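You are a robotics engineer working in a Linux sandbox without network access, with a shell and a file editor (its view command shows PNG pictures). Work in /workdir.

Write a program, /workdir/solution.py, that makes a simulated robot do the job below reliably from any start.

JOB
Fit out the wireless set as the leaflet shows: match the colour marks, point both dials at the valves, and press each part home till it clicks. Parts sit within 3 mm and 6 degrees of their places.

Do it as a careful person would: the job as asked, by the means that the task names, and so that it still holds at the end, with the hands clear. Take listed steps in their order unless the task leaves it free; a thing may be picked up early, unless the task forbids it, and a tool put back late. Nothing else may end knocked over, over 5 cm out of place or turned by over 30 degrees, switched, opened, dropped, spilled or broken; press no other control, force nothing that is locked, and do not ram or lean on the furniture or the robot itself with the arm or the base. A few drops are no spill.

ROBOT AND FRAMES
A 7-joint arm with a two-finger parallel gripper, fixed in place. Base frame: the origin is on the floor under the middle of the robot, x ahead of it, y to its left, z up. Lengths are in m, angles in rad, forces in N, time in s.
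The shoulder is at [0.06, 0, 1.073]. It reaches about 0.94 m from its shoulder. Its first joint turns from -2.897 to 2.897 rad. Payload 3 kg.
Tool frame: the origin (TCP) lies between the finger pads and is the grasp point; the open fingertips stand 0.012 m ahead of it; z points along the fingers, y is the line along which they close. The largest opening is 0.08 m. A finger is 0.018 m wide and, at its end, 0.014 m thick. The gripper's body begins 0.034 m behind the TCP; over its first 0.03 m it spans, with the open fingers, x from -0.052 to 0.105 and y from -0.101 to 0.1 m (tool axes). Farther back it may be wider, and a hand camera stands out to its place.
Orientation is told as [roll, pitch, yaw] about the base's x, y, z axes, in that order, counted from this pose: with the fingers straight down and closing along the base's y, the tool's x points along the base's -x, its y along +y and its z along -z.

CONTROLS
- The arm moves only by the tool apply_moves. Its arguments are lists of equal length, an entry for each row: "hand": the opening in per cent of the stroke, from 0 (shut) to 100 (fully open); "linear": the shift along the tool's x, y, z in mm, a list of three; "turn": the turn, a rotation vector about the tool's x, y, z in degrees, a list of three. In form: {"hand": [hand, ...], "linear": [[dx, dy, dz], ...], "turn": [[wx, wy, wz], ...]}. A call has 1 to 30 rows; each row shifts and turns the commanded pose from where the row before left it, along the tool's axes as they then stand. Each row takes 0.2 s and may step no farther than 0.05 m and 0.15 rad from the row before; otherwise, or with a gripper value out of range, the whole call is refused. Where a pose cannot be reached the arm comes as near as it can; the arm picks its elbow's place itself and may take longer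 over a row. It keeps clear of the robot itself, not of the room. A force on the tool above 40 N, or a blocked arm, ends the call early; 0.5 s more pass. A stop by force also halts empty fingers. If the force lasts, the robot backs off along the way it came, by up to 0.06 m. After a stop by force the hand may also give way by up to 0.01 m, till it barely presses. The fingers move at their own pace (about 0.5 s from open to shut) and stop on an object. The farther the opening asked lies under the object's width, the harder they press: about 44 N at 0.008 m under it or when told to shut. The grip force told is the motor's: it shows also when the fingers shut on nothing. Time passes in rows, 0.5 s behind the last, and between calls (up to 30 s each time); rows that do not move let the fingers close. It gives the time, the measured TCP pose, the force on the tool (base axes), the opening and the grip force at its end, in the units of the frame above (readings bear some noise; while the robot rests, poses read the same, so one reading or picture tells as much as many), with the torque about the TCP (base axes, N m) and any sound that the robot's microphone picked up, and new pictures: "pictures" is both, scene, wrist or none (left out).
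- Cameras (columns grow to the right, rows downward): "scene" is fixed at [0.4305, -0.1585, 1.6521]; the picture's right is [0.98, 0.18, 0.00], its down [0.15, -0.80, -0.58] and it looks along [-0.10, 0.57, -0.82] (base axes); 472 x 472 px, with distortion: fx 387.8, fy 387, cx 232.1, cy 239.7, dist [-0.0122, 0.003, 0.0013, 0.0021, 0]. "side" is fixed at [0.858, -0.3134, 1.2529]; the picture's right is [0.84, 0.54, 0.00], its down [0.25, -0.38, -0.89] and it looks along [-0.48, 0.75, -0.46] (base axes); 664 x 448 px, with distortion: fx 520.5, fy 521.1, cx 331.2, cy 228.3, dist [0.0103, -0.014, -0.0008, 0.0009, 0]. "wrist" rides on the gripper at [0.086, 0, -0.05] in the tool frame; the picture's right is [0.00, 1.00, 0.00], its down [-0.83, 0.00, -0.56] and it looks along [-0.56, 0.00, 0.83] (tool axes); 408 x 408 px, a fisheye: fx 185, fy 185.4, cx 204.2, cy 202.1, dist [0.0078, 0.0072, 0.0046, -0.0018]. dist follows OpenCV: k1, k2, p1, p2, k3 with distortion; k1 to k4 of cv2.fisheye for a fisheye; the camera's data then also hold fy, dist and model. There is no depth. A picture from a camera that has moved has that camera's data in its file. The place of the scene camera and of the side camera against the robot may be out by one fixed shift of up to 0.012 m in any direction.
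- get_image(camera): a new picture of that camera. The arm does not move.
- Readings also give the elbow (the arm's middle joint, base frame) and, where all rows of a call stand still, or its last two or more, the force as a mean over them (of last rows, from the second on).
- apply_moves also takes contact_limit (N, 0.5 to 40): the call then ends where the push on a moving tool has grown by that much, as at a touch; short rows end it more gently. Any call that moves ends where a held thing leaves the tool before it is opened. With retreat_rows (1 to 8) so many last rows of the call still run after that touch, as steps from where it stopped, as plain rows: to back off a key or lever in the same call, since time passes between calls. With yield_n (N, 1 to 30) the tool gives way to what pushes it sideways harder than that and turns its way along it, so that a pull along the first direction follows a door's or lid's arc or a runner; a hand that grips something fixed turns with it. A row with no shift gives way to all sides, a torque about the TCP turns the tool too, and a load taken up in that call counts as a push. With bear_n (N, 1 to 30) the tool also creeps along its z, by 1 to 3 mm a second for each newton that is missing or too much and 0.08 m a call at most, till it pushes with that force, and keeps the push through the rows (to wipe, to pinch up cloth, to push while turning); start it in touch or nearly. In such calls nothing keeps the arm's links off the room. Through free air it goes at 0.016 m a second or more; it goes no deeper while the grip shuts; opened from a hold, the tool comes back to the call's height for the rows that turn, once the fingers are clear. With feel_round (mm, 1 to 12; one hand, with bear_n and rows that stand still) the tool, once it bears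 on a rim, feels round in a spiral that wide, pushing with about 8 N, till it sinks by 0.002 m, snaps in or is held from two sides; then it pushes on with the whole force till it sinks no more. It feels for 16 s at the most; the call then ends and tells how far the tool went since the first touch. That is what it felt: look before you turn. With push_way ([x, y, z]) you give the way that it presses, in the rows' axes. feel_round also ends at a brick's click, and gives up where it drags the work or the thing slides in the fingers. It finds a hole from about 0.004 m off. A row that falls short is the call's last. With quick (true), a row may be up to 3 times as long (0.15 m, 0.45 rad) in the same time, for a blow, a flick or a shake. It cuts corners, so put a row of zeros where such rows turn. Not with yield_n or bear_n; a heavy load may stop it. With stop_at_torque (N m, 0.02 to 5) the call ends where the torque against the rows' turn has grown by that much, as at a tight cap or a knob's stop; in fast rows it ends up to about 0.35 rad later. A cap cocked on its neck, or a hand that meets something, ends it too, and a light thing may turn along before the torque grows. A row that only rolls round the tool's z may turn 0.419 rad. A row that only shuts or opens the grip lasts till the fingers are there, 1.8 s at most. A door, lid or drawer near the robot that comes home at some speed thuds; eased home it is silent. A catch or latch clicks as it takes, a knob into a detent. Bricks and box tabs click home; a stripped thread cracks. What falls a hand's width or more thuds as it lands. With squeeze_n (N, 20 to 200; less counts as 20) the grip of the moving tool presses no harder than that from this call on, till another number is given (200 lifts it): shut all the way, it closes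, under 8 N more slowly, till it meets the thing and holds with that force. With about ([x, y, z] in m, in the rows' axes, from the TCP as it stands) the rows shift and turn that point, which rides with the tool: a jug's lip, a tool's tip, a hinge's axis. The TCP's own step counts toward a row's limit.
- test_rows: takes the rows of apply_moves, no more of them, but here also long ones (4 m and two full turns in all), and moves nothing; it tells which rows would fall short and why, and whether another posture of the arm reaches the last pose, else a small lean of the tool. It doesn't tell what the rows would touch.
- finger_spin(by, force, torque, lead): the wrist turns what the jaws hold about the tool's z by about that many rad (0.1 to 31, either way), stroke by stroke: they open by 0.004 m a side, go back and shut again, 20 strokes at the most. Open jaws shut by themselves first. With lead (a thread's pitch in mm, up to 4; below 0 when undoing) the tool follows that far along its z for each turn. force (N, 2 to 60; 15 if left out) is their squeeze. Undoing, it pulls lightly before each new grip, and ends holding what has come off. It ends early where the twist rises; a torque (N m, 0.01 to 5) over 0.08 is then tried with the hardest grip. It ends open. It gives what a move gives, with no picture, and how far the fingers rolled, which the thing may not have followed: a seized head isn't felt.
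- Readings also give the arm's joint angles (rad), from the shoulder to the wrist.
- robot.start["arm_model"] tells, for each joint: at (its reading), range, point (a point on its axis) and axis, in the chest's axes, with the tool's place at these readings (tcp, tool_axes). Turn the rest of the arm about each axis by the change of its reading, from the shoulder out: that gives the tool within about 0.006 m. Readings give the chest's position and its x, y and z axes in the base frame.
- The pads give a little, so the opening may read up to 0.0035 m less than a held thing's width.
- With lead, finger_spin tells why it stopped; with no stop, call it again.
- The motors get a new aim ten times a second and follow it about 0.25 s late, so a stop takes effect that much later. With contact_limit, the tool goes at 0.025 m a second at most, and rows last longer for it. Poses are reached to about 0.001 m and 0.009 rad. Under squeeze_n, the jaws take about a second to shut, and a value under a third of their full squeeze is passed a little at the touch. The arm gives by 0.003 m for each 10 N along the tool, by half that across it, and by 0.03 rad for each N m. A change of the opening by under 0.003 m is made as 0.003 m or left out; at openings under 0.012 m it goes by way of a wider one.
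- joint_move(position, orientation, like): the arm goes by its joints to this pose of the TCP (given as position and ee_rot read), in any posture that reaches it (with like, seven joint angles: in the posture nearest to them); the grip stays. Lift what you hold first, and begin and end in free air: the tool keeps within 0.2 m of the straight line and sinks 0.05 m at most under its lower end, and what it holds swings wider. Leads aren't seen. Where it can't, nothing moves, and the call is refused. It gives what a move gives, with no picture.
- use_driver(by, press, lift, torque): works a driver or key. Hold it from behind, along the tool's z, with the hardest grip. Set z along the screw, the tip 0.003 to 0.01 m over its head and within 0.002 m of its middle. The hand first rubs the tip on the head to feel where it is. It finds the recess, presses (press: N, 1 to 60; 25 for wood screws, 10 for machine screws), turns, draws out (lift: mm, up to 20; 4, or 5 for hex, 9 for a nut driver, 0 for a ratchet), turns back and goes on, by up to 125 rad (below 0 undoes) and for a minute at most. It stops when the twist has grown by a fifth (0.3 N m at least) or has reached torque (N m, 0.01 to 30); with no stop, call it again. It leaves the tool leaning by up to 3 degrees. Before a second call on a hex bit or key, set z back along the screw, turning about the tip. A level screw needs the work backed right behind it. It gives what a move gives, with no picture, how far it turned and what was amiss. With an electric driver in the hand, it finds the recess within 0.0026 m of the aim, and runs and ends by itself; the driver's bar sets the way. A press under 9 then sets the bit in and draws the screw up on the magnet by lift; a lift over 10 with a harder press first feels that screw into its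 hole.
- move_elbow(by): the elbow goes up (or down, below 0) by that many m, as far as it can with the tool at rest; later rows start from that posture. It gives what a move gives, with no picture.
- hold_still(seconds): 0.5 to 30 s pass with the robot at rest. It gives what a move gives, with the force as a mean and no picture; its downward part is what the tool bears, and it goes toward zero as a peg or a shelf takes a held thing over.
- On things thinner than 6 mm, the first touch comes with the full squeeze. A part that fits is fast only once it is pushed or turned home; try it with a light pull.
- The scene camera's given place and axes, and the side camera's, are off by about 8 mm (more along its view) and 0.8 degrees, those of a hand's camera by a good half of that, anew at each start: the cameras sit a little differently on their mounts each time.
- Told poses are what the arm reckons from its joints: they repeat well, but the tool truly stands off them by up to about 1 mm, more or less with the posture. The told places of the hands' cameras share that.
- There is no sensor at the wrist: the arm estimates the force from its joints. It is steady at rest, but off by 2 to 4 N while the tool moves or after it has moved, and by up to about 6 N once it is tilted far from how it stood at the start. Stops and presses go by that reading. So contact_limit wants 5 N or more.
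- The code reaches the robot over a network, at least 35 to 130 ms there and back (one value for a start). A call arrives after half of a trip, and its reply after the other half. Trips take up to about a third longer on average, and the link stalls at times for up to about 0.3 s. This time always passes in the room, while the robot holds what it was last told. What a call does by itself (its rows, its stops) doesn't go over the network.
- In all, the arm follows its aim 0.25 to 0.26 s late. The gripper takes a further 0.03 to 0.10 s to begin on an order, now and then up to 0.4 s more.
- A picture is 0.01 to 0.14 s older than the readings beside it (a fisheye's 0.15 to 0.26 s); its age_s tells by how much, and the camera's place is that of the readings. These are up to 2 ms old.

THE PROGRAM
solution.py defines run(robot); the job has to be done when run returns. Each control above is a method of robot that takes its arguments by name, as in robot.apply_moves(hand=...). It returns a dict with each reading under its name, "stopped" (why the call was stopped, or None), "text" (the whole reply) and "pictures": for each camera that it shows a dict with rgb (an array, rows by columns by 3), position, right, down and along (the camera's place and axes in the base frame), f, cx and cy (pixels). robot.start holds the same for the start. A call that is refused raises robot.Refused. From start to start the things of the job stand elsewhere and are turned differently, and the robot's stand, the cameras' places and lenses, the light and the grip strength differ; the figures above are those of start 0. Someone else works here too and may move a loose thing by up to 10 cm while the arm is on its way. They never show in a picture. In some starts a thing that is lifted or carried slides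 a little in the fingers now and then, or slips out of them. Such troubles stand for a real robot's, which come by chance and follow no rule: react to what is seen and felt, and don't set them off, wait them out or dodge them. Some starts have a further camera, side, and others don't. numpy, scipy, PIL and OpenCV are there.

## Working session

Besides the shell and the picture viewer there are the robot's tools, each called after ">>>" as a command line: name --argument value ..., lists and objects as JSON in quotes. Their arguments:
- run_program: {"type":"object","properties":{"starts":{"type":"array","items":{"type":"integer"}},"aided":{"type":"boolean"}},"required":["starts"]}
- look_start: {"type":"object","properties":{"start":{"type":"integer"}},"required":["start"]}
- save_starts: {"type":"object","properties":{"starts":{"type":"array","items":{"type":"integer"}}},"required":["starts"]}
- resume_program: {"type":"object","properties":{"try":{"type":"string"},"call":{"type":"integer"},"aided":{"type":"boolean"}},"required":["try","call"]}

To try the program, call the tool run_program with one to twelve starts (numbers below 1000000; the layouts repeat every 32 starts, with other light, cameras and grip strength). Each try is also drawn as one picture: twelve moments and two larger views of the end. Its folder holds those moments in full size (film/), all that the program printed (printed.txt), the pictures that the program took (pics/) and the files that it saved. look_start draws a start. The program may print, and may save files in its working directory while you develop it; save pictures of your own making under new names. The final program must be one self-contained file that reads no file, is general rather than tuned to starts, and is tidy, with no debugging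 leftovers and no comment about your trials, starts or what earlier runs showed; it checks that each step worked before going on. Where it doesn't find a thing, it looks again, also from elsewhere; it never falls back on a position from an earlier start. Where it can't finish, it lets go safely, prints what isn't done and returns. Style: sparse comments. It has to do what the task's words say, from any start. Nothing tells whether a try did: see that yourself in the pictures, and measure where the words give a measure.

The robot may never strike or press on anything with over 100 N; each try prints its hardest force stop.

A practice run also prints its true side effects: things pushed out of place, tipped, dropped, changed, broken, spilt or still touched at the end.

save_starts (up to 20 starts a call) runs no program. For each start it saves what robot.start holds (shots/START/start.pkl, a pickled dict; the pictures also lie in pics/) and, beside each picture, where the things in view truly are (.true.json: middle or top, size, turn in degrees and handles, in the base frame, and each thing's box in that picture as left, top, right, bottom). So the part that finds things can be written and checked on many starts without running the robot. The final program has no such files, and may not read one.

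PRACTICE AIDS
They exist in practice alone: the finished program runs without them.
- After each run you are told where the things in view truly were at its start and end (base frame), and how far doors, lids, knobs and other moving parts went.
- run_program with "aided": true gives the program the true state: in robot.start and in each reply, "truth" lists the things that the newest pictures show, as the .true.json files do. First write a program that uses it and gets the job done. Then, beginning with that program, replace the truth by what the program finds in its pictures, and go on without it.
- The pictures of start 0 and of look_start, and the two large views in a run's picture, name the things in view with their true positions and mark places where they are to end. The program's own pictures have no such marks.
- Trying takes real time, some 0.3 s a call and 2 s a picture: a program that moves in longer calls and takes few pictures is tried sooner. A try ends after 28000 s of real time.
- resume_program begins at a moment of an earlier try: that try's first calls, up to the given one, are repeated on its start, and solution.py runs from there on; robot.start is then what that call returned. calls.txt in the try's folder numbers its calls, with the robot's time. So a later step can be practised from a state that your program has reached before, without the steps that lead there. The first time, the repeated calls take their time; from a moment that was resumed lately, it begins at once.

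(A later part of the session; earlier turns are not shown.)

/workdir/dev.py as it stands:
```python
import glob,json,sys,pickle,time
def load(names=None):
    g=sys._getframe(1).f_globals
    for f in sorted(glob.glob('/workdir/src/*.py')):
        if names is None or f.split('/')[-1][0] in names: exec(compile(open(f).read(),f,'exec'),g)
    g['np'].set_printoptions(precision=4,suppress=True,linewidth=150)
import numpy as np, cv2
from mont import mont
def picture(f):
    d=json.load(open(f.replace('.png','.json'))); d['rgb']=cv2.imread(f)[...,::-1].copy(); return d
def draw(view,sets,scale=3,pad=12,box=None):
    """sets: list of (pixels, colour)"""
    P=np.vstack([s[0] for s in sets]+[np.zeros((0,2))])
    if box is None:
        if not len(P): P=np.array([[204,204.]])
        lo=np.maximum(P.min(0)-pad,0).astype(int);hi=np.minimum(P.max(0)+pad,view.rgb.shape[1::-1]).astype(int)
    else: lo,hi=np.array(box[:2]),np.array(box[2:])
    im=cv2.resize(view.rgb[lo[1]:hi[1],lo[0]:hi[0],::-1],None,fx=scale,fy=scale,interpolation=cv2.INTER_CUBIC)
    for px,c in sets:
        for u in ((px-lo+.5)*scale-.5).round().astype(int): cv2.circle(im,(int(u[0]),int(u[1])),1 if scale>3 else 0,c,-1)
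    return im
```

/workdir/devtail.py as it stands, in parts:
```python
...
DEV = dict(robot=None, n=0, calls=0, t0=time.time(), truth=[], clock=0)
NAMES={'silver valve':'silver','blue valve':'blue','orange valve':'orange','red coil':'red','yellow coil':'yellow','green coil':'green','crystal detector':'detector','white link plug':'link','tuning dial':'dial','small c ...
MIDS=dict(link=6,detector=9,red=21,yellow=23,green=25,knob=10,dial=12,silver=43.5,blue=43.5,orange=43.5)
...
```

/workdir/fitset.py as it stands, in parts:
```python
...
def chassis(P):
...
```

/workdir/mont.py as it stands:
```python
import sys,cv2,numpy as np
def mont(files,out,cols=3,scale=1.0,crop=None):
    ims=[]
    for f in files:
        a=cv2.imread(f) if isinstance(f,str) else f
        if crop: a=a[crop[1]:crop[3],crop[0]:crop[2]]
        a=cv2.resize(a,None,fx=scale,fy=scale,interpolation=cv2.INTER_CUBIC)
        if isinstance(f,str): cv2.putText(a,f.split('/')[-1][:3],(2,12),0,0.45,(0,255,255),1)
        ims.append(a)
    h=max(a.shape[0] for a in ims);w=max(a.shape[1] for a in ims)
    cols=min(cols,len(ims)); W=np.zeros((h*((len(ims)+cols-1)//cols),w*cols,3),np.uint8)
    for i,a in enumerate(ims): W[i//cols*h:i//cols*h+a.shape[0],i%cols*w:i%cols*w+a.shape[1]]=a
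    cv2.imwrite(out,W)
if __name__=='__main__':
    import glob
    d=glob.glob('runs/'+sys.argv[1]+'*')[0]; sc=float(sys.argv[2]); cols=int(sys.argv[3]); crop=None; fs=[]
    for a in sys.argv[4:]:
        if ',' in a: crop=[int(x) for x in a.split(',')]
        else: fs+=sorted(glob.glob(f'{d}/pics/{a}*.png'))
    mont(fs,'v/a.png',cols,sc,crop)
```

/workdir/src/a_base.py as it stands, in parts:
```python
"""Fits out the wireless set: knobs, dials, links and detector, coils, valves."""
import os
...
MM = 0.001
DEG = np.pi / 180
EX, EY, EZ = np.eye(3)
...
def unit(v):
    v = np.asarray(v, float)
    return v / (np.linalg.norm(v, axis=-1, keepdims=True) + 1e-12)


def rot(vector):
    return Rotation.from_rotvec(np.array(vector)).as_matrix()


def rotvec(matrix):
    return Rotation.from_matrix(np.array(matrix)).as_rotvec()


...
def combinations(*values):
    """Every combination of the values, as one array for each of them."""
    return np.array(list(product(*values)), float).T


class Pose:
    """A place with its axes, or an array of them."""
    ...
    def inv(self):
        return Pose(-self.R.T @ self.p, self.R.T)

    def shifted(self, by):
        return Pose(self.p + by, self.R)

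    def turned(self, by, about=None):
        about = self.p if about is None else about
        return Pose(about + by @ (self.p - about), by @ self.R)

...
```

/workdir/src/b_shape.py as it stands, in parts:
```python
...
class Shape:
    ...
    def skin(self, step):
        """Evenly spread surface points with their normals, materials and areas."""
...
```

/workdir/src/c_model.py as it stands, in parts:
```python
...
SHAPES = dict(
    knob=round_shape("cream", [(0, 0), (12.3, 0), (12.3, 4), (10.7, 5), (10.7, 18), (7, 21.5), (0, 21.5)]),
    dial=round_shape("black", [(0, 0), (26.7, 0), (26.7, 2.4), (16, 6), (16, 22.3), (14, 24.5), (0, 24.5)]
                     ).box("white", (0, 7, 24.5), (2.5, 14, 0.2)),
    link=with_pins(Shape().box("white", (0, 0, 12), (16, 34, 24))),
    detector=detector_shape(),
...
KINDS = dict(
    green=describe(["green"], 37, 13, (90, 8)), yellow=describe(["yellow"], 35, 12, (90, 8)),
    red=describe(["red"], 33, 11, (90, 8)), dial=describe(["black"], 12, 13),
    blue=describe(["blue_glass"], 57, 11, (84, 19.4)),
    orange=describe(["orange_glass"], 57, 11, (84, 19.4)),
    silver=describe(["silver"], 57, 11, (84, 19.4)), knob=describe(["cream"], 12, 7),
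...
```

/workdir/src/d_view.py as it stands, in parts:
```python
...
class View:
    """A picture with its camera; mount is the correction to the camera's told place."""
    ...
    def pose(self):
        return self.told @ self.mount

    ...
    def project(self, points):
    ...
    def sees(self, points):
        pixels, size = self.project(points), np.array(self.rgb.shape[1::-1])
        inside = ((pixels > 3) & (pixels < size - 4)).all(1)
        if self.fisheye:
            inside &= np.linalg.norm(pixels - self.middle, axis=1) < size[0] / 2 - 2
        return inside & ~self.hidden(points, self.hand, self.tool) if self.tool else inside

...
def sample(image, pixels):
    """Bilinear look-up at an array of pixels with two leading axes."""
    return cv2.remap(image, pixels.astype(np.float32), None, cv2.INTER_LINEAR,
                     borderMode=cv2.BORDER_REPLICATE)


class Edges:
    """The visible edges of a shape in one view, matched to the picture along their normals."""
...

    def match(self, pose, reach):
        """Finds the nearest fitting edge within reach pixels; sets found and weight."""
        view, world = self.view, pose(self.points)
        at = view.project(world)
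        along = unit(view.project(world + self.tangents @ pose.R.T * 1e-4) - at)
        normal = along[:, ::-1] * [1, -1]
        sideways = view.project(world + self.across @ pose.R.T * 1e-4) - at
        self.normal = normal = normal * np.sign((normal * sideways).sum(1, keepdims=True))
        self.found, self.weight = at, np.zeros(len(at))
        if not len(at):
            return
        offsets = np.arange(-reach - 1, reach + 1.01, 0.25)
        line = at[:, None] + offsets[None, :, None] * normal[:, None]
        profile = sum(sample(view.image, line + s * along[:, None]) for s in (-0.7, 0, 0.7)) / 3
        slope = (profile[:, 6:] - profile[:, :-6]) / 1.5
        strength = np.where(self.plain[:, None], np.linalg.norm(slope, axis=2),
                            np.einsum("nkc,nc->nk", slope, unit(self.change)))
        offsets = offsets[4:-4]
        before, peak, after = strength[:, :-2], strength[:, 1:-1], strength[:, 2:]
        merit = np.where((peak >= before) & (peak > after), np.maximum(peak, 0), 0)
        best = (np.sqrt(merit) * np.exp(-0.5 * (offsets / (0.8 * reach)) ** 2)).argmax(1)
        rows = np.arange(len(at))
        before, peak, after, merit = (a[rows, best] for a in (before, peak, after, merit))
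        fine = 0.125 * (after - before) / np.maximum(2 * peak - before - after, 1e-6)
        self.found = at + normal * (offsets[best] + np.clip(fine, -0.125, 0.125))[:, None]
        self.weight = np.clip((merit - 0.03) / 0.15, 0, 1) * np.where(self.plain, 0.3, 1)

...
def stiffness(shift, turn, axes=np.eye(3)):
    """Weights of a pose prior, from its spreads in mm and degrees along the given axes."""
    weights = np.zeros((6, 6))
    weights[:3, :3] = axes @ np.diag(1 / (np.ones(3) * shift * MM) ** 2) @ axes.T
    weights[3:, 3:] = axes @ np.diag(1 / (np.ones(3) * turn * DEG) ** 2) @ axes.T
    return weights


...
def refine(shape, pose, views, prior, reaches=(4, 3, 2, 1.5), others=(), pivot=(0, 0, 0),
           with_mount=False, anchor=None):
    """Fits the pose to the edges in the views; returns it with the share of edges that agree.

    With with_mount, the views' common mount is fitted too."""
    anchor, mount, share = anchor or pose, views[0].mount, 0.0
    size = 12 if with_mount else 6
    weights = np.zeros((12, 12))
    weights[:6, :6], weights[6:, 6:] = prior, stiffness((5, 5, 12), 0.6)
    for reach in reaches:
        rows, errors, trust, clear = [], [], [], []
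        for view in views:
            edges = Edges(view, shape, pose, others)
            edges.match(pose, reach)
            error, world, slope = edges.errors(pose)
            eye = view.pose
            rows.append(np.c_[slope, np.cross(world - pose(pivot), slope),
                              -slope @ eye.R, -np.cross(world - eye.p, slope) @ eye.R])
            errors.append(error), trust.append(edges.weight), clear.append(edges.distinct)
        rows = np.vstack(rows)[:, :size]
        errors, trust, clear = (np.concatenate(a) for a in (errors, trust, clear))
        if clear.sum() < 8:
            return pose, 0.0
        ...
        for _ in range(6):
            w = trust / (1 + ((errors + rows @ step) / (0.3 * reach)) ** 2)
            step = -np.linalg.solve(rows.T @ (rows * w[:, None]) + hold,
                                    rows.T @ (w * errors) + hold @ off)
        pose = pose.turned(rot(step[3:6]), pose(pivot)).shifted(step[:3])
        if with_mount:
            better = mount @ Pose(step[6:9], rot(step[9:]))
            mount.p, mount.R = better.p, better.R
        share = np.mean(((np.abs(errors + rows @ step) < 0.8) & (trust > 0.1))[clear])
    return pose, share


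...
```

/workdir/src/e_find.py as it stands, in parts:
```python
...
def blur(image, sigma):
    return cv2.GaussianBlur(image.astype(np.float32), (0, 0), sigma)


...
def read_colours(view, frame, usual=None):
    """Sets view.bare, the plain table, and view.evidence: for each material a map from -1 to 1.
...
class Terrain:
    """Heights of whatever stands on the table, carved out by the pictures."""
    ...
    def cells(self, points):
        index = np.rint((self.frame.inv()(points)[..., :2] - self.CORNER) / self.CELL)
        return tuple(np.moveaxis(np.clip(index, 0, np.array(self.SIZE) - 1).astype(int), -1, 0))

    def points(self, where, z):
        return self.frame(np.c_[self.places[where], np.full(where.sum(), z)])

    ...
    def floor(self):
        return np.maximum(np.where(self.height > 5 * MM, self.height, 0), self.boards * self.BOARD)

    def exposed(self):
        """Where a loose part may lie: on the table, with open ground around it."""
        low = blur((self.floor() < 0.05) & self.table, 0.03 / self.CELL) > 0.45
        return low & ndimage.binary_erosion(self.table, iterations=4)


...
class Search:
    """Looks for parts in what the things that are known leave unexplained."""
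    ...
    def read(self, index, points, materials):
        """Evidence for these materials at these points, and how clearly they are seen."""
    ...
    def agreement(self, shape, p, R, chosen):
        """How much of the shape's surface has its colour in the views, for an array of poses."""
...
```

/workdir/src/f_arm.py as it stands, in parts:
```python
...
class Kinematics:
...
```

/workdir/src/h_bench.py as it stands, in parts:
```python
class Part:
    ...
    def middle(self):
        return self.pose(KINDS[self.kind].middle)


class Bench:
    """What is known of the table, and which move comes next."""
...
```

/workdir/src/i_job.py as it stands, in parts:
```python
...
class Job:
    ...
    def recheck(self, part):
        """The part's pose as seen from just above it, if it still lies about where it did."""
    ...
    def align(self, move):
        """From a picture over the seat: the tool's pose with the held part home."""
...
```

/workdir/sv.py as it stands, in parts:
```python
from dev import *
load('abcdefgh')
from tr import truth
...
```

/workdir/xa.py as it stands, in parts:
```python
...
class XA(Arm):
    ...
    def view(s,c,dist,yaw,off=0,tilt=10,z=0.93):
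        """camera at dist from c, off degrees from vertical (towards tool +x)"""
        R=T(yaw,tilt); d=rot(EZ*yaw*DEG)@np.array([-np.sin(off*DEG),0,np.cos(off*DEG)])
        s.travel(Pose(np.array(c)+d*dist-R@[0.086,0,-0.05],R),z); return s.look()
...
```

View /workdir/v/a.png

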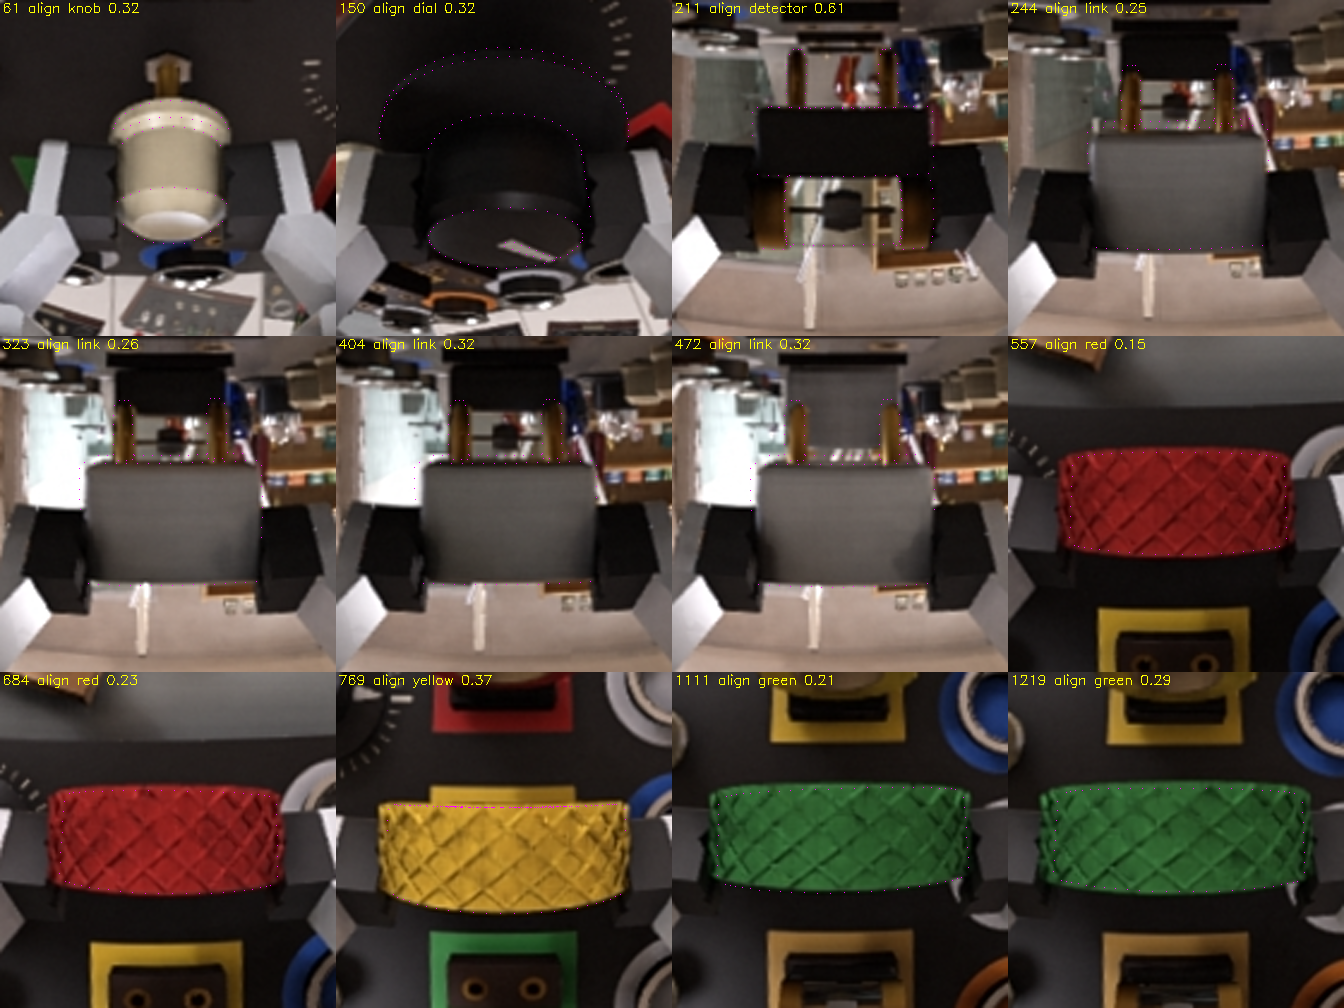

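View /workdir/v/b.png

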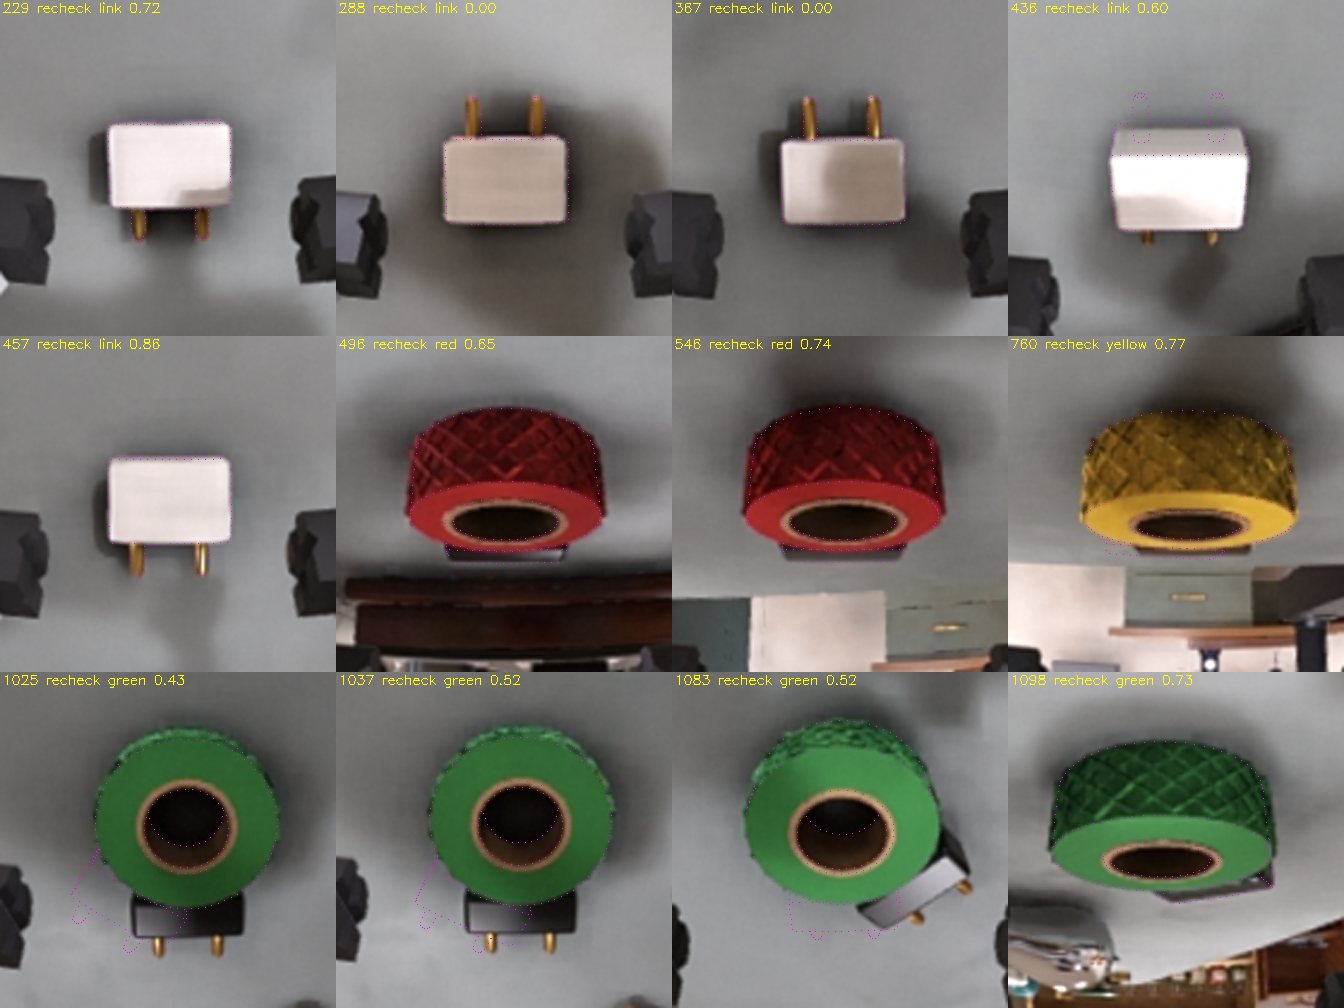

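```bash
cd /workdir; cat > dumps.py <<'EOF'
from dev import *
load('abcdefgh')
np.set_printoptions(precision=1,suppress=True,linewidth=170)
NAMES={'silver valve':'silver','blue valve':'blue','orange valve':'orange','red coil':'red','yellow coil':'yellow','green coil':'green','crystal detector':'detector','white link plug':'link','tuning dial':'dial','small cream knob':'knob'}
MIDS=dict(link=6,detector=9,red=21,yellow=23,green=25,knob=10,dial=12,silver=43.5,blue=43.5,orange=43.5)
class D: pass
def undump(f):
    d=pickle.load(open(f,'rb')); o=D(); o.f=f; o.name=f.split('/')[-2][:3]+'/'+f.split('/')[-2].split('start')[1]+':'+f.split('/')[-1][1:5]; o.raw=d
    o.views=[View(a,Pose(mp,mR),Pose(p,R),w) for a,p,R,w,mp,mR in d['views']]
    o.chassis=Pose(*d['chassis']); o.terrain=T=Terrain(Pose(*d['frame'])); T.height,T.boards,T.table=d['terrain'][0].astype(float),d['terrain'][1],d['terrain'][2]
    o.colour=d['colour']; o.truth=d['truth']; o.loose=[Part(k,Pose(p,R),m) for k,p,R,m in d['loose']]; o.fitted=[(k,Pose(p)) for k,p in d['fitted']]
    if 'part' in d: o.kind,o.pose=d['part'][0],Pose(*d['part'][1:])
    if 'goal' in d: o.goal=Pose(*d['goal'])
    return o
def bench(o,start=None):
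    B=Bench(Kinematics(pickle.load(open(f'shots/{start}/start.pkl','rb'))) if start is not None else None,o.chassis); B.terrain,B.loose,B.fitted=o.terrain,o.loose,o.fitted; return B
def err(o,kind,pose):
    c=pose(EZ*MIDS[kind]*MM); ts=[t for t in o.truth if NAMES.get(t['name'])==kind]
    if not ts: return np.full(3,np.nan)
    t=min(ts,key=lambda t:np.linalg.norm(c-t['centre'])); return (c-t['centre'])/MM
def crop(view,shape,poses,tag,r=70,sc=2.4):
    P=[view.project(p(Edges(view,shape,p).points)) for p in poses]; c=view.project(poses[0](shape.skin(7)[0].mean(0)))
    lo=np.clip(c-r,0,408-2*r).astype(int); im=cv2.resize(view.rgb[lo[1]:lo[1]+2*r,lo[0]:lo[0]+2*r,::-1],None,fx=sc,fy=sc,interpolation=cv2.INTER_CUBIC)
    for px,col in zip(P,((255,0,255),(0,255,0))):
        for u in ((px-lo+.5)*sc-.5).round().astype(int): cv2.circle(im,(int(u[0]),int(u[1])),0,col,-1)
    cv2.putText(im,tag,(2,12),0,.45,(0,255,255)); return im
EOF
cat > t30.py <<'EOF'
from dumps import *
def backing(view, shape, pose, poses, others=(), blur_=0, s=0.12, pe=0.5):
    edges = Edges(view, shape, pose, others)
    g=edges.distinct
    P,A,T=edges.points[g],edges.across[g],edges.tangents[g]
    px=np.linalg.norm(pose(P)-view.pose.p,axis=1)[:,None]/view.focal[0]
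    root=np.sqrt(view.image+0.03)
    if blur_: root=blur(root,blur_)
    c=[sample(root,view.project(poses(P+k*px*A))) for k in np.array([-3,-1,1,3])*(1.1+blur_)]
    d=[np.tanh(np.linalg.norm(b-a,axis=2)/s) for a,b in zip(c,c[1:])]
    return (d[1]-pe*np.minimum(d[0],d[2])).mean(1)
rng=np.random.default_rng(0)
for f in sorted(glob.glob('runs/017*/d*align.pkl')):
    o=undump(f); v=o.views[0]; T=v.tool; sh=SHAPES[o.kind]
    x,z,t=combinations(np.arange(-8,8.1,1),np.arange(-8,8.1,1),np.arange(-15,15.1,3))
    poses=T@Pose(np.c_[x,0*x,z]*MM,rot(t[:,None]*DEG*EY))@(T.inv()@o.pose)
    t0=time.time(); sc=backing(v,sh,o.pose,poses); i=sc.argmax()
    dist=np.linalg.norm(poses(sh.skin(7)[0])-o.pose(sh.skin(7)[0]),axis=2).max(1)/MM
    print(o.name,o.kind,'best %.2f'%sc[i],x[i],z[i],t[i],'near %.2f far %.2f'%(sc[dist<2].max(),sc[dist>4].max()),err(o,o.kind,o.pose),err(o,o.kind,poses[i]),'%.1f'%(time.time()-t0))
EOF
python3 t30.py
```

```text
017/4:0061 knob best 0.85 3.0 0.0 12.0 near 0.72 far 0.85 [1.1 0.1 1.1] [-3.1  0.1  1.2] 0.1
017/4:0095 knob best 0.80 1.0 0.0 -3.0 near 0.80 far 0.79 [ 0.4 -0.5 -0.3] [-0.  -0.1 -0.1] 0.1
017/4:0123 knob best 0.77 -8.0 -8.0 -6.0 near 0.68 far 0.77 [-0.  -0.4 -0.1] [ 7.8 -8.3  4.7] 0.1
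017/4:0150 dial best 0.60 -5.0 -8.0 15.0 near 0.55 far 0.60 [-0.9  0.2 -0.2] [ 1.1 -1.8  8.1] 0.3
017/4:0181 dial best 0.77 -4.0 -1.0 9.0 near 0.68 far 0.77 [ 0.7 -1.6 -0.2] [-0.5  0.5 -0.2] 0.3
017/4:0211 detector best 0.69 -1.0 -1.0 -3.0 near 0.68 far 0.66 [ 0.  -0.6 -1.2] [0.  0.1 0.7] 0.5
017/4:0244 link best 0.69 -2.0 0.0 -3.0 near 0.65 far 0.69 [-0.2  0.7 -1.6] [-0.2  2.9  0.3] 0.2
017/4:0323 link best 0.69 -2.0 2.0 -3.0 near 0.63 far 0.69 [-0.1 -0.6  0. ] [-0.   3.   0.5] 0.2
017/4:0404 link best 0.66 -2.0 2.0 -3.0 near 0.64 far 0.66 [-0.1 -0.4 -0.1] [-0.1  3.2  0.4] 0.2
017/4:0472 link best 0.70 -1.0 1.0 -3.0 near 0.67 far 0.66 [ 0.4  0.4 -0.2] [0.4 2.6 0.3] 0.2
017/4:0557 red best 0.78 7.0 -4.0 0.0 near 0.52 far 0.78 [ 0.1 -0.2 -3. ] [ 0.1 -0.2  5. ] 0.1
017/4:0631 red best 0.77 6.0 -3.0 0.0 near 0.67 far 0.77 [-0.5 -0.3 -2.4] [-0.5  0.1  4.3] 0.2
017/4:0684 red best 0.77 7.0 -4.0 0.0 near 0.53 far 0.77 [ 0.2 -0.5 -3.6] [ 0.2 -0.5  4.5] 0.2
017/4:0737 red best 0.78 7.0 -3.0 3.0 near 0.68 far 0.78 [-0.4 -0.1 -2.8] [-0.4  1.5  5.2] 0.1
017/4:0769 yellow best 0.75 5.0 -1.0 6.0 near 0.67 far 0.75 [-3.6 -0.1 -0.6] [-3.6  3.5  5. ] 0.2
017/4:0910 yellow best 0.71 8.0 -4.0 3.0 near 0.51 far 0.71 [-1.6  0.2 -4.8] [-1.6  2.3  4.5] 0.2
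017/4:0987 yellow best 0.74 6.0 -3.0 0.0 near 0.57 far 0.74 [-0.7 -0.5 -4. ] [-0.7  0.5  2.7] 0.2
017/4:1111 green best 0.74 4.0 -2.0 0.0 near 0.69 far 0.74 [-0.3 -0.3 -0.9] [-0.3 -0.   3.5] 0.2
017/4:1165 green best 0.72 5.0 -3.0 0.0 near 0.55 far 0.72 [-0.5 -0.2 -3. ] [-0.5 -0.3  2.9] 0.2
017/4:1219 green best 0.75 7.0 -4.0 0.0 near 0.54 far 0.75 [ 0.4  0.1 -3.7] [0.3 0.1 4.3] 0.2
017/4:1275 green best 0.73 5.0 -2.0 3.0 near 0.58 far 0.73 [-0.8 -0.3 -2.2] [-0.8  1.4  3.6] 0.2
017/4:1329 green best 0.73 4.0 -2.0 0.0 near 0.69 far 0.73 [-0.8 -0.5 -1.6] [-0.8 -0.3  2.9] 0.2
017/4:1353 silver best 0.65 2.0 -3.0 0.0 near 0.64 far 0.65 [-0.3  0.3  0.6] [-2.9 -0.4  3. ] 0.5
017/4:1517 silver best 0.65 3.0 -1.0 -3.0 near 0.63 far 0.65 [0.4 0.4 2.5] [-1.7 -0.1  2.7] 0.4
017/4:1663 silver best 0.66 1.0 0.0 -3.0 near 0.63 far 0.64 [-0.4 -0.3  1.1] [-0.3 -0.3  0.9] 0.4
017/4:1801 silver best 0.61 4.0 -4.0 0.0 near 0.57 far 0.61 [-0.2 -0.7  0.7] [ 1.7 -0.7  6. ] 0.3
017/4:1942 silver best 0.64 2.0 0.0 -3.0 near 0.61 far 0.64 [ 1.6 -0.3  1.2] [ 0.7 -0.6  0.8] 0.4
017/4:2046 blue best 0.63 -2.0 0.0 6.0 near 0.63 far 0.63 [-0.4  0.   1.4] [-0.4  0.   1.8] 0.4
017/4:2187 blue best 0.65 -2.0 0.0 9.0 near 0.64 far 0.65 [ 0.4 -0.5  0.6] [-0.6 -0.5  1.1] 0.5
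017/4:2325 blue best 0.65 -1.0 -1.0 9.0 near 0.65 far 0.65 [ 0.7 -0.4  1.3] [-1.5 -0.4  2.7] 0.5
017/4:2463 blue best 0.65 1.0 1.0 0.0 near 0.65 far 0.64 [-0.4 -0.5  4.1] [-1.2 -0.5  2.9] 0.5
017/4:2598 blue best 0.62 2.0 -1.0 -3.0 near 0.62 far 0.62 [0.5 0.2 0.8] [-0.6  0.2  1.5] 0.4
017/4:2702 silver best 0.55 0.0 0.0 0.0 near 0.55 far 0.55 [0.9 0.3 1. ] [0.9 0.3 1. ] 0.5
017/4:2785 orange best 0.69 2.0 -1.0 -6.0 near 0.62 far 0.69 [-0.4  0.5  0.1] [-1.5 -0.6  2.1] 0.2
017/4:2961 silver best 0.71 1.0 -3.0 -3.0 near 0.66 far 0.71 [0.1 0.4 0.1] [-1.1 -0.8  1.9] 0.4
017/4:3130 silver best 0.67 3.0 -4.0 -3.0 near 0.64 far 0.67 [ 0.5  1.1 -1.1] [-1.5 -1.   2. ] 0.4
```

```bash
cd /workdir; python3 - <<'EOF'
import re
p='src/d_view.py'; s=open(p).read()
s=s.replace('''    def match(self, pose, reach):
        """Finds the nearest fitting edge within reach pixels; sets found and weight."""
''','''    def match(self, pose, reach, lenient=False):
        """Finds the nearest fitting edge within reach pixels; sets found and weight.

        With lenient, the colours on both sides of an edge may be any."""
''')
s=s.replace('''        slope = (profile[:, 6:] - profile[:, :-6]) / 1.5
        strength = np.where(self.plain[:, None], np.linalg.norm(slope, axis=2),
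                            np.einsum("nkc,nc->nk", slope, unit(self.change)))
''','''        slope = np.sqrt(profile + 0.03) * 1.5 if lenient else profile
        slope = (slope[:, 6:] - slope[:, :-6]) / 1.5
        strength = np.where(self.plain[:, None] | lenient, np.linalg.norm(slope, axis=2),
                            np.einsum("nkc,nc->nk", slope, unit(self.change)))
''')
s=s.replace('''           with_mount=False, anchor=None):''','''           with_mount=False, lenient=False):''')
s=s.replace('''    anchor, mount, share = anchor or pose, views[0].mount, 0.0''','''    anchor, mount, share = pose, views[0].mount, 0.0''')
s=s.replace('''            edges.match(pose, reach)
''','''            edges.match(pose, reach, lenient)
''')
s=s.replace('''        share = np.mean(((np.abs(errors + rows @ step) < 0.8) & (trust > 0.1))[clear])''','''        share = np.mean(((np.abs(errors + rows @ step) < 0.8 + 0.4 * lenient) & (trust > 0.1))[clear])''')
open(p,'w').write(s)
EOF
grep -n "anchor=" src/*.py
cat > t31.py <<'EOF'
from dumps import *
rng=np.random.default_rng(0)
def confirm(o,v,pose):
    k=o.kind; sh=SHAPES[k]
    others=[(p.shape,p.pose) for p in o.loose if 0.012<np.linalg.norm(p.middle-o.pose(KINDS[k].middle))<.1]
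    return refine(sh,pose,[v],stiffness((0.5,0.5,0.15),(0.3,0.3,1)),(5,3,2),others,KINDS[k].middle,lenient=True)
for f in sorted(glob.glob('runs/%s*/d*recheck.pkl'%sys.argv[1])):
    o=undump(f); v=o.views[0]; k=o.kind; sh=SHAPES[k]; mid=KINDS[k].middle
    read_colours(v,o.terrain.frame,o.colour); S=Search([v],o.terrain,[])
    def both(p0):
        p,s=confirm(o,v,p0); return p,s,S.agreement(sh,p.p[None],p.R[None],[0])[0]
    p,s,a=both(o.pose)
    bad=[]
    for d in (6,12,25):
        r=[]
        for _ in range(4):
            h=rng.uniform(0,6.3); q=o.pose.turned(rot(EZ*rng.uniform(-.2,.2)),o.pose(mid)).shifted(d*MM*np.array([np.cos(h),np.sin(h),0])); q2,s2,a2=both(q)
            if np.linalg.norm(q2(mid)-p(mid))>3*MM: r.append((s2,a2))
        bad.append('%.2f/%.2f'%max(r) if r else '-')
    q,s3,a3=both(o.pose.turned(rot(EZ*np.pi),o.pose(mid))); q,s4,a4=both(o.pose.turned(rot(EZ*.35),o.pose(mid)))
    sight=unit(v.pose.p-o.pose(mid))
    print(o.name,k[:4],'el%2.0f'%(np.arcsin(sight[2])/DEG),'%.2f/%.2f'%(s,a),err(o,k,o.pose),'->',err(o,k,p),'%.1f'%(rotvec(p.R@o.pose.R.T)[2]/DEG),'bad',*bad,'flip %.2f/%.2f turn %.2f'%(s3,a3,s4))
EOF
python3 t31.py 017
```

```text
017/4:0052 knob el46 0.63/0.78 [-0.3 -0.6 -0.1] -> [-0.7 -0.5 -0.1] -0.0 bad 0.17/0.58 0.10/0.28 0.05/-1.15 flip 0.63/0.78 turn 0.67
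017/4:0084 knob el53 0.86/1.20 [-0.8 -0.5 -0.1] -> [-0.2 -0.4 -0.1] 0.0 bad 0.48/0.79 0.15/0.11 0.18/-1.15 flip 0.86/1.17 turn 0.88
017/4:0114 knob el61 0.87/0.64 [-0.4 -0.1 -0.1] -> [-0.6 -0.1 -0.1] 0.0 bad 0.20/0.26 0.14/-0.34 0.17/-1.06 flip 0.85/0.51 turn 0.90
017/4:0141 dial el47 0.94/1.26 [-0.9 -0.8 -0.1] -> [-0.9 -0.8 -0.2] 0.1 bad 0.25/1.13 0.15/0.49 0.22/0.59 flip 0.87/1.22 turn 0.92
017/4:0170 dial el58 0.96/1.02 [-1.  -0.1 -0.1] -> [-1.7 -0.  -0.2] -0.1 bad 0.20/0.64 0.21/0.48 0.16/-0.00 flip 0.90/1.06 turn 0.93
017/4:0200 dete el82 0.85/0.66 [-0.8 -1.1  0.2] -> [-0.6 -0.1  0.1] -0.4 bad 0.55/-0.03 0.28/-0.52 0.17/-0.85 flip 0.51/-0.57 turn 0.27
017/4:0229 link el81 0.58/0.86 [  4.2 -10.7  -0.1] -> [  4.6 -10.6  -0.2] 0.3 bad 0.38/0.55 0.27/0.23 0.24/-0.77 flip 0.92/0.87 turn 0.18
017/4:0233 link el81 0.95/1.06 [-0.2  0.3 -0.1] -> [-1.   0.6 -0.2] 0.7 bad 0.35/0.54 0.22/0.06 0.19/-0.42 flip 0.70/1.04 turn 0.32
017/4:0288 link el81 0.93/-0.30 [-0.9 -0.3 -0.1] -> [-0.8  0.3 -0.1] 0.2 bad 0.45/-0.64 0.24/-0.64 0.14/-1.07 flip 0.72/-0.35 turn 0.37
017/4:0301 link el81 0.86/-0.41 [-0.8  0.2 -0.1] -> [-1.1  0.2 -0.2] -0.1 bad 0.42/-0.70 0.29/-0.75 0.07/-0.80 flip 0.68/-0.46 turn 0.34
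017/4:0314 link el81 0.97/1.04 [-0.6 -0.6 -0.1] -> [-0.4  0.1 -0.1] 0.2 bad 0.39/0.58 0.19/0.18 0.16/-0.51 flip 0.68/1.01 turn 0.38
017/4:0367 link el81 0.97/-0.09 [-0.6 -0.2 -0.1] -> [-0.5 -0.2 -0.2] 0.8 bad 0.32/-0.42 0.30/-0.21 0.16/-1.00 flip 0.68/-0.10 turn 0.41
017/4:0380 link el81 0.87/-0.16 [-0.5 -0.2 -0.1] -> [-0.1 -0.1 -0.2] 0.4 bad 0.38/-0.44 0.31/-0.77 0.26/-0.42 flip 0.66/-0.17 turn 0.38
017/4:0393 link el81 0.93/0.80 [-0.9 -0.  -0.1] -> [-0.8  0.1 -0.2] 0.4 bad 0.46/0.36 0.29/0.07 0.21/-1.04 flip 0.72/0.73 turn 0.30
017/4:0423 link el81 0.87/-0.14 [-0.5 -0.3 -0.1] -> [-0.4 -0.1 -0.2] 0.4 bad 0.58/-0.26 0.23/-0.83 0.19/-0.98 flip 0.64/-0.15 turn 0.40
017/4:0436 link el55 0.79/1.00 [-0.6 -0.  -0.1] -> [-0.6  0.  -0.2] 0.1 bad 0.30/0.83 0.16/0.20 0.09/-0.30 flip 0.49/0.99 turn 0.28
017/4:0440 link el54 0.49/0.95 [-11.2   6.2  -0.1] -> [-11.1   5.9  -0.2] 0.1 bad 0.22/0.80 0.19/0.30 0.11/-0.41 flip 0.80/0.97 turn 0.30
017/4:0457 link el81 0.67/1.03 [ -0.1 -12.4  -0.2] -> [ -0.5 -12.6  -0.2] 0.1 bad 0.37/0.63 0.19/0.25 0.06/-0.55 flip 0.97/1.04 turn 0.23
017/4:0461 link el81 0.95/1.07 [-0.7 -0.6 -0.1] -> [-0.7 -0.3 -0.2] -0.4 bad 0.49/0.41 0.25/0.23 0.12/-0.96 flip 0.69/1.06 turn 0.29
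017/4:0496 red el26 0.86/0.91 [-1.7 -0.7 -0.2] -> [-0.7  1.2  0.2] -0.2 bad 0.40/0.19 0.59/0.69 0.53/-0.07 flip 0.57/-0.31 turn 0.79
017/4:0546 red el25 0.85/0.94 [ 0.1 -0.7 -0.1] -> [-1.  -0.3  0.3] -0.1 bad 0.80/0.92 0.39/0.23 0.48/-0.27 flip 0.63/-0.12 turn 0.79
017/4:0622 red el25 0.87/0.95 [-0.1  0.4 -0.1] -> [-1.2  0.7  0.3] -0.0 bad 0.72/0.85 0.49/0.51 0.45/-0.24 flip 0.63/-0.07 turn 0.83
017/4:0675 red el26 0.84/0.95 [-0.7 -0.  -0.1] -> [-1.8  0.6  0.3] -0.1 bad 0.41/0.29 0.50/0.49 0.41/-0.24 flip 0.62/-0.13 turn 0.80
017/4:0728 red el25 0.88/0.94 [-0.   0.1 -0.1] -> [-0.9  0.2  0.3] -0.2 bad 0.62/0.76 0.46/0.29 0.30/-0.27 flip 0.66/-0.08 turn 0.81
017/4:0742 yell el62 0.81/1.21 [-1.5 -0.1 -0.1] -> [-0.5 -0.4 -0.1] -0.8 bad 0.39/1.05 0.28/-0.70 0.29/-0.80 flip 0.58/0.63 turn 0.63
017/4:0760 yell el21 0.62/0.56 [ 5.1 -1.7 -0.2] -> [ 3.5 -1.   0.3] 0.0 bad 0.45/-0.07 0.77/0.76 0.20/-0.66 flip 0.47/-0.22 turn 0.62
017/4:0899 yell el21 0.85/0.84 [-0.5 -0.1 -0.1] -> [-1.2 -1.   0.5] 0.1 bad 0.81/0.88 0.40/-0.18 0.31/-0.74 flip 0.67/-0.10 turn 0.79
017/4:0976 yell el21 0.89/0.97 [-0.2  0.1 -0.1] -> [-1.1 -0.   0.5] -0.3 bad 0.85/0.97 0.41/-0.12 0.33/-0.84 flip 0.63/-0.28 turn 0.80
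017/4:1025 gree el71 0.92/1.19 [-1.4  0.1 -0.2] -> [-1.1  0.4 -0.1] 0.3 bad 0.37/0.52 0.27/-0.54 0.23/-0.63 flip 0.72/0.57 turn 0.77
017/4:1037 gree el70 0.90/1.16 [-0.5  0.6 -0.1] -> [-1.   0.6 -0. ] -0.2 bad 0.42/0.51 0.25/-0.35 0.22/-0.80 flip 0.73/0.57 turn 0.77
017/4:1042 gree el55 0.78/1.03 [-3.8  5.6 -0.1] -> [-3.7  5.7 -0. ] 0.0 bad 0.39/0.65 0.30/-0.32 0.28/-1.02 flip 0.67/0.51 turn 0.81
017/4:1057 gree el70 0.92/1.16 [-0.8  0.1 -0.1] -> [-1.5  0.2 -0. ] -0.3 bad 0.47/0.59 0.26/-0.66 0.21/-0.95 flip 0.73/0.57 turn 0.78
017/4:1069 gree el37 0.72/1.14 [-1.   0.   1.3] -> [-1.9 -0.6  1. ] 0.2 bad 0.35/0.61 0.30/-0.15 0.16/-0.75 flip 0.76/0.16 turn 0.62
017/4:1074 gree el62 0.89/1.34 [-0.9  0.  -0.1] -> [-1.1  0.6 -0.1] 0.1 bad 0.46/0.93 0.28/-0.27 0.19/-0.89 flip 0.69/0.75 turn 0.72
017/4:1079 gree el55 0.79/1.00 [-3.7  5.5 -0.1] -> [-3.9  5.3  0.1] -0.6 bad 0.45/0.73 0.32/-0.45 0.22/-0.99 flip 0.63/0.49 turn 0.81
017/4:1083 gree el56 0.77/1.00 [-4.3  8.6 -0.1] -> [-4.5  8.7  0. ] 0.2 bad 0.33/0.30 0.30/-0.45 0.23/-0.72 flip 0.67/0.44 turn 0.80
017/4:1098 gree el25 0.78/0.95 [ 5.3  0.4 -0.2] -> [4.6 3.3 0.5] 0.0 bad 0.40/-0.04 0.71/0.89 0.25/-0.78 flip 0.62/-0.03 turn 0.82
017/4:1102 gree el24 0.90/0.98 [-0.7  1.7 -0.1] -> [-1.3  0.3  0. ] -0.1 bad 0.80/0.94 0.37/-0.20 0.39/-0.11 flip 0.70/0.20 turn 0.85
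017/4:1156 gree el25 0.88/0.99 [-0.9  0.1 -0.1] -> [-1.8  0.3  0.3] 0.0 bad 0.85/1.00 0.38/0.35 0.38/-0.05 flip 0.67/0.00 turn 0.83
017/4:1210 gree el24 0.83/0.97 [-0.5  0.1 -0.1] -> [-1.5  0.1  0.5] -0.0 bad 0.40/0.62 0.40/-0.23 0.43/-0.09 flip 0.65/0.00 turn 0.78
017/4:1264 gree el25 0.89/1.00 [-0.6 -0.3 -0.1] -> [-1.3 -0.   0.3] -0.0 bad 0.47/0.56 0.35/0.11 0.35/-0.77 flip 0.66/-0.02 turn 0.80
017/4:1320 gree el24 0.90/0.99 [-0.2  0.  -0.1] -> [-0.7 -0.4  0.1] 0.0 bad 0.62/0.84 0.38/0.31 0.39/-0.02 flip 0.68/-0.02 turn 0.83
017/4:1342 silv el35 0.79/0.47 [-0.4 -0.7  0.6] -> [-0.1 -0.4  0.7] 0.0 bad 0.59/0.27 0.45/0.38 0.27/-0.14 flip 0.80/0.51 turn 0.80
017/4:1506 silv el36 0.88/0.40 [-0.6  0.4  1.7] -> [-0.6  0.5  1.7] -0.0 bad 0.44/0.11 0.19/-0.06 0.26/-0.16 flip 0.87/0.42 turn 0.87
017/4:1652 silv el35 0.82/0.62 [-0.7 -0.1  1.2] -> [-0.7  0.5  1.2] 0.0 bad 0.58/0.25 0.48/0.22 0.34/-0.46 flip 0.82/0.56 turn 0.84
017/4:1792 silv el64 0.87/0.29 [-0.7 -0.4  1.2] -> [-0.6  0.1  1.2] 0.0 bad 0.57/0.02 0.43/0.04 0.40/-0.50 flip 0.87/0.40 turn 0.87
017/4:1933 silv el36 0.86/0.28 [-0.8 -0.6  1.1] -> [-1.3  0.1  1.2] -0.0 bad 0.38/0.01 0.38/0.14 0.29/-0.09 flip 0.87/0.31 turn 0.86
017/4:2037 blue el39 0.83/0.50 [0.  0.  2.2] -> [-0.3  0.2  2.1] -0.0 bad 0.59/0.22 0.44/0.20 0.34/-0.09 flip 0.82/0.51 turn 0.84
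017/4:2178 blue el40 0.86/0.59 [-0.2 -0.4  2.1] -> [-0.5  0.3  2.1] 0.0 bad 0.54/0.34 0.25/0.14 0.29/-0.21 flip 0.88/0.57 turn 0.88
017/4:2314 blue el39 0.87/0.67 [-0.8 -0.2  2. ] -> [-0.6 -0.2  2. ] 0.0 bad 0.42/0.39 0.25/0.18 0.33/-0.08 flip 0.85/0.69 turn 0.86
017/4:2454 blue el40 0.88/0.51 [-0.3 -0.4  2.5] -> [-0.4  0.   2.4] 0.0 bad 0.50/0.31 0.35/0.01 0.17/-0.22 flip 0.87/0.51 turn 0.87
017/4:2587 blue el39 0.79/0.65 [-1.2  0.8  2.9] -> [-0.3  0.2  2.8] -0.0 bad 0.51/0.22 0.35/0.19 0.33/-0.29 flip 0.82/0.63 turn 0.83
017/4:2691 silv el85 0.94/0.79 [-0.7 -0.4 -0.1] -> [-0.4 -1.1 -0.1] -0.1 bad 0.47/0.47 0.33/0.25 0.16/-0.65 flip 0.17/0.12 turn 0.40
017/4:2776 oran el85 0.97/0.64 [-0.6  0.2  0.8] -> [-0.9  0.2  0.8] -0.0 bad 0.68/0.29 0.40/0.02 0.49/-0.53 flip 0.97/0.62 turn 0.94
017/4:2807 silv el61 0.74/0.70 [-0.6 -0.1 -0.1] -> [-0.9  0.5 -0. ] -0.1 bad 0.52/0.38 0.30/-0.20 0.23/-0.41 flip 0.15/0.19 turn 0.31
017/4:2820 silv el61 0.70/0.74 [-0.9  0.1  0.4] -> [-0.9  0.4  0.5] -0.4 bad 0.49/0.61 0.36/-0.08 0.23/-0.42 flip 0.22/0.15 turn 0.28
017/4:2833 silv el78 0.82/0.78 [-0.9 -0.4 -0.1] -> [-0.7 -0.  -0.1] -0.1 bad 0.45/0.55 0.25/0.09 0.30/-0.61 flip 0.15/0.17 turn 0.35
017/4:2846 silv el61 0.70/0.76 [-0.7 -0.3 -0.1] -> [-0.8  0.5 -0. ] 0.0 bad 0.45/0.44 0.39/0.36 0.14/-0.23 flip 0.17/0.24 turn 0.32
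017/4:2858 silv el31 0.61/0.38 [-0.4 -0.1 -0.1] -> [-0.7  0.3 -0.3] 0.4 bad 0.45/0.34 0.50/0.30 0.25/0.17 flip 0.20/-0.27 turn 0.41
017/4:2871 silv el79 0.79/0.80 [-0.9 -0.2 -0.1] -> [-0.5 -0.1 -0.1] 0.1 bad 0.42/0.31 0.29/-0.05 0.17/-0.62 flip 0.11/0.12 turn 0.31
017/4:2884 silv el64 0.77/0.41 [-0.7 -0.5 -0.1] -> [-0.7 -0.8 -0.1] 0.3 bad 0.52/0.43 0.27/0.03 0.27/-0.78 flip 0.15/-0.32 turn 0.32
017/4:2897 silv el28 0.72/0.82 [-0.7  0.3 -0.1] -> [-1.   1.   0.3] 0.1 bad 0.44/0.47 0.28/0.04 0.41/0.17 flip 0.48/0.40 turn 0.29
017/4:2909 silv el36 0.70/0.60 [-0.9  0.5 -0.1] -> [-1.   0.6  0.2] 0.5 bad 0.50/0.62 0.30/-0.16 0.36/-0.24 flip 0.37/0.31 turn 0.37
017/4:2921 silv el56 0.82/0.60 [-1.1  0.1 -0.1] -> [-1.1 -0.2 -0.1] 1.2 bad 0.49/0.34 0.38/0.11 0.31/-0.53 flip 0.25/-0.15 turn 0.31
017/4:2934 silv el48 0.64/0.36 [-0.8 -0.3 -0.1] -> [-0.7 -0.9  0. ] -0.1 bad 0.52/0.10 0.54/0.18 0.30/-0.17 flip 0.16/-0.45 turn 0.28
017/4:2950 silv el78 0.85/0.80 [-1.7 -0.5 -0.3] -> [-0.8 -0.1 -0.3] 0.7 bad 0.48/0.62 0.22/0.29 0.21/-0.60 flip 0.12/0.11 turn 0.31
017/4:3121 silv el36 0.89/0.24 [0.1 0.  0.3] -> [-1.3  0.3  0.4] -0.0 bad 0.36/-0.18 0.34/-0.09 0.36/-0.21 flip 0.89/0.17 turn 0.89
```

```bash
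cd /workdir; cat > t32.py <<'EOF'
from dumps import *
o=undump(sys.argv[1]); T=o.terrain
ims=[]
for p in o.loose:
    e=err(o,p.kind,p.pose); print(p.kind,o.chassis.inv()(p.middle)/MM,round(p.merit,2))
    if p.kind in sys.argv[2:]:
        vs=sorted([v for v in o.views if v.sees(p.middle[None])[0]],key=lambda v:np.linalg.norm(v.pose.p-p.middle))[:4]
        ims+=[crop(v,p.shape,[p.pose],'%s %.2f'%(p.kind,p.merit),45,3.5) for v in vs]
H=cv2.applyColorMap(np.uint8(np.clip(T.floor()/.12,0,1)*255),cv2.COLORMAP_JET); H[~T.table]//=2; H[T.exposed()&(T.floor()<.003)]=(90,90,90)
for p in o.loose: i,j=T.cells(p.middle); cv2.circle(H,(int(j),int(i)),3,(255,255,255),-1)
H=cv2.resize(H.transpose(1,0,2)[::-1],None,fx=3,fy=3,interpolation=0); cv2.imwrite('v/b.png',H)
if ims: mont(ims,'v/a.png',4)
EOF
python3 t32.py runs/017_start4/d0618_survey.pkl blue orange; python3 -c "
import cv2,numpy as np
a,b=cv2.imread('/workdir/v/a.png'),cv2.imread('/workdir/v/b.png'); w=max(a.shape[1],b.shape[1]); cv2.imwrite('/workdir/v/a.png',np.vstack([np.pad(x,((0,0),(0,w-x.shape[1]),(0,0))) for x in (a,b)]))"
```

```text
green [355.7  95.1   7.9] 0.77
yellow [ 228.6 -210.3    8.1] 0.7
red [-176.9 -284.6    8.1] 0.78
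blue [ 130.2 -452.3   19.6] 0.65
orange [-344.2   -8.2   67.5] 0.59
silver [-297.7 -279.    19.5] 0.79
silver [-271.7 -106.7   65.9] 0.59
silver [-281.2  -28.    65.4] 0.59
```

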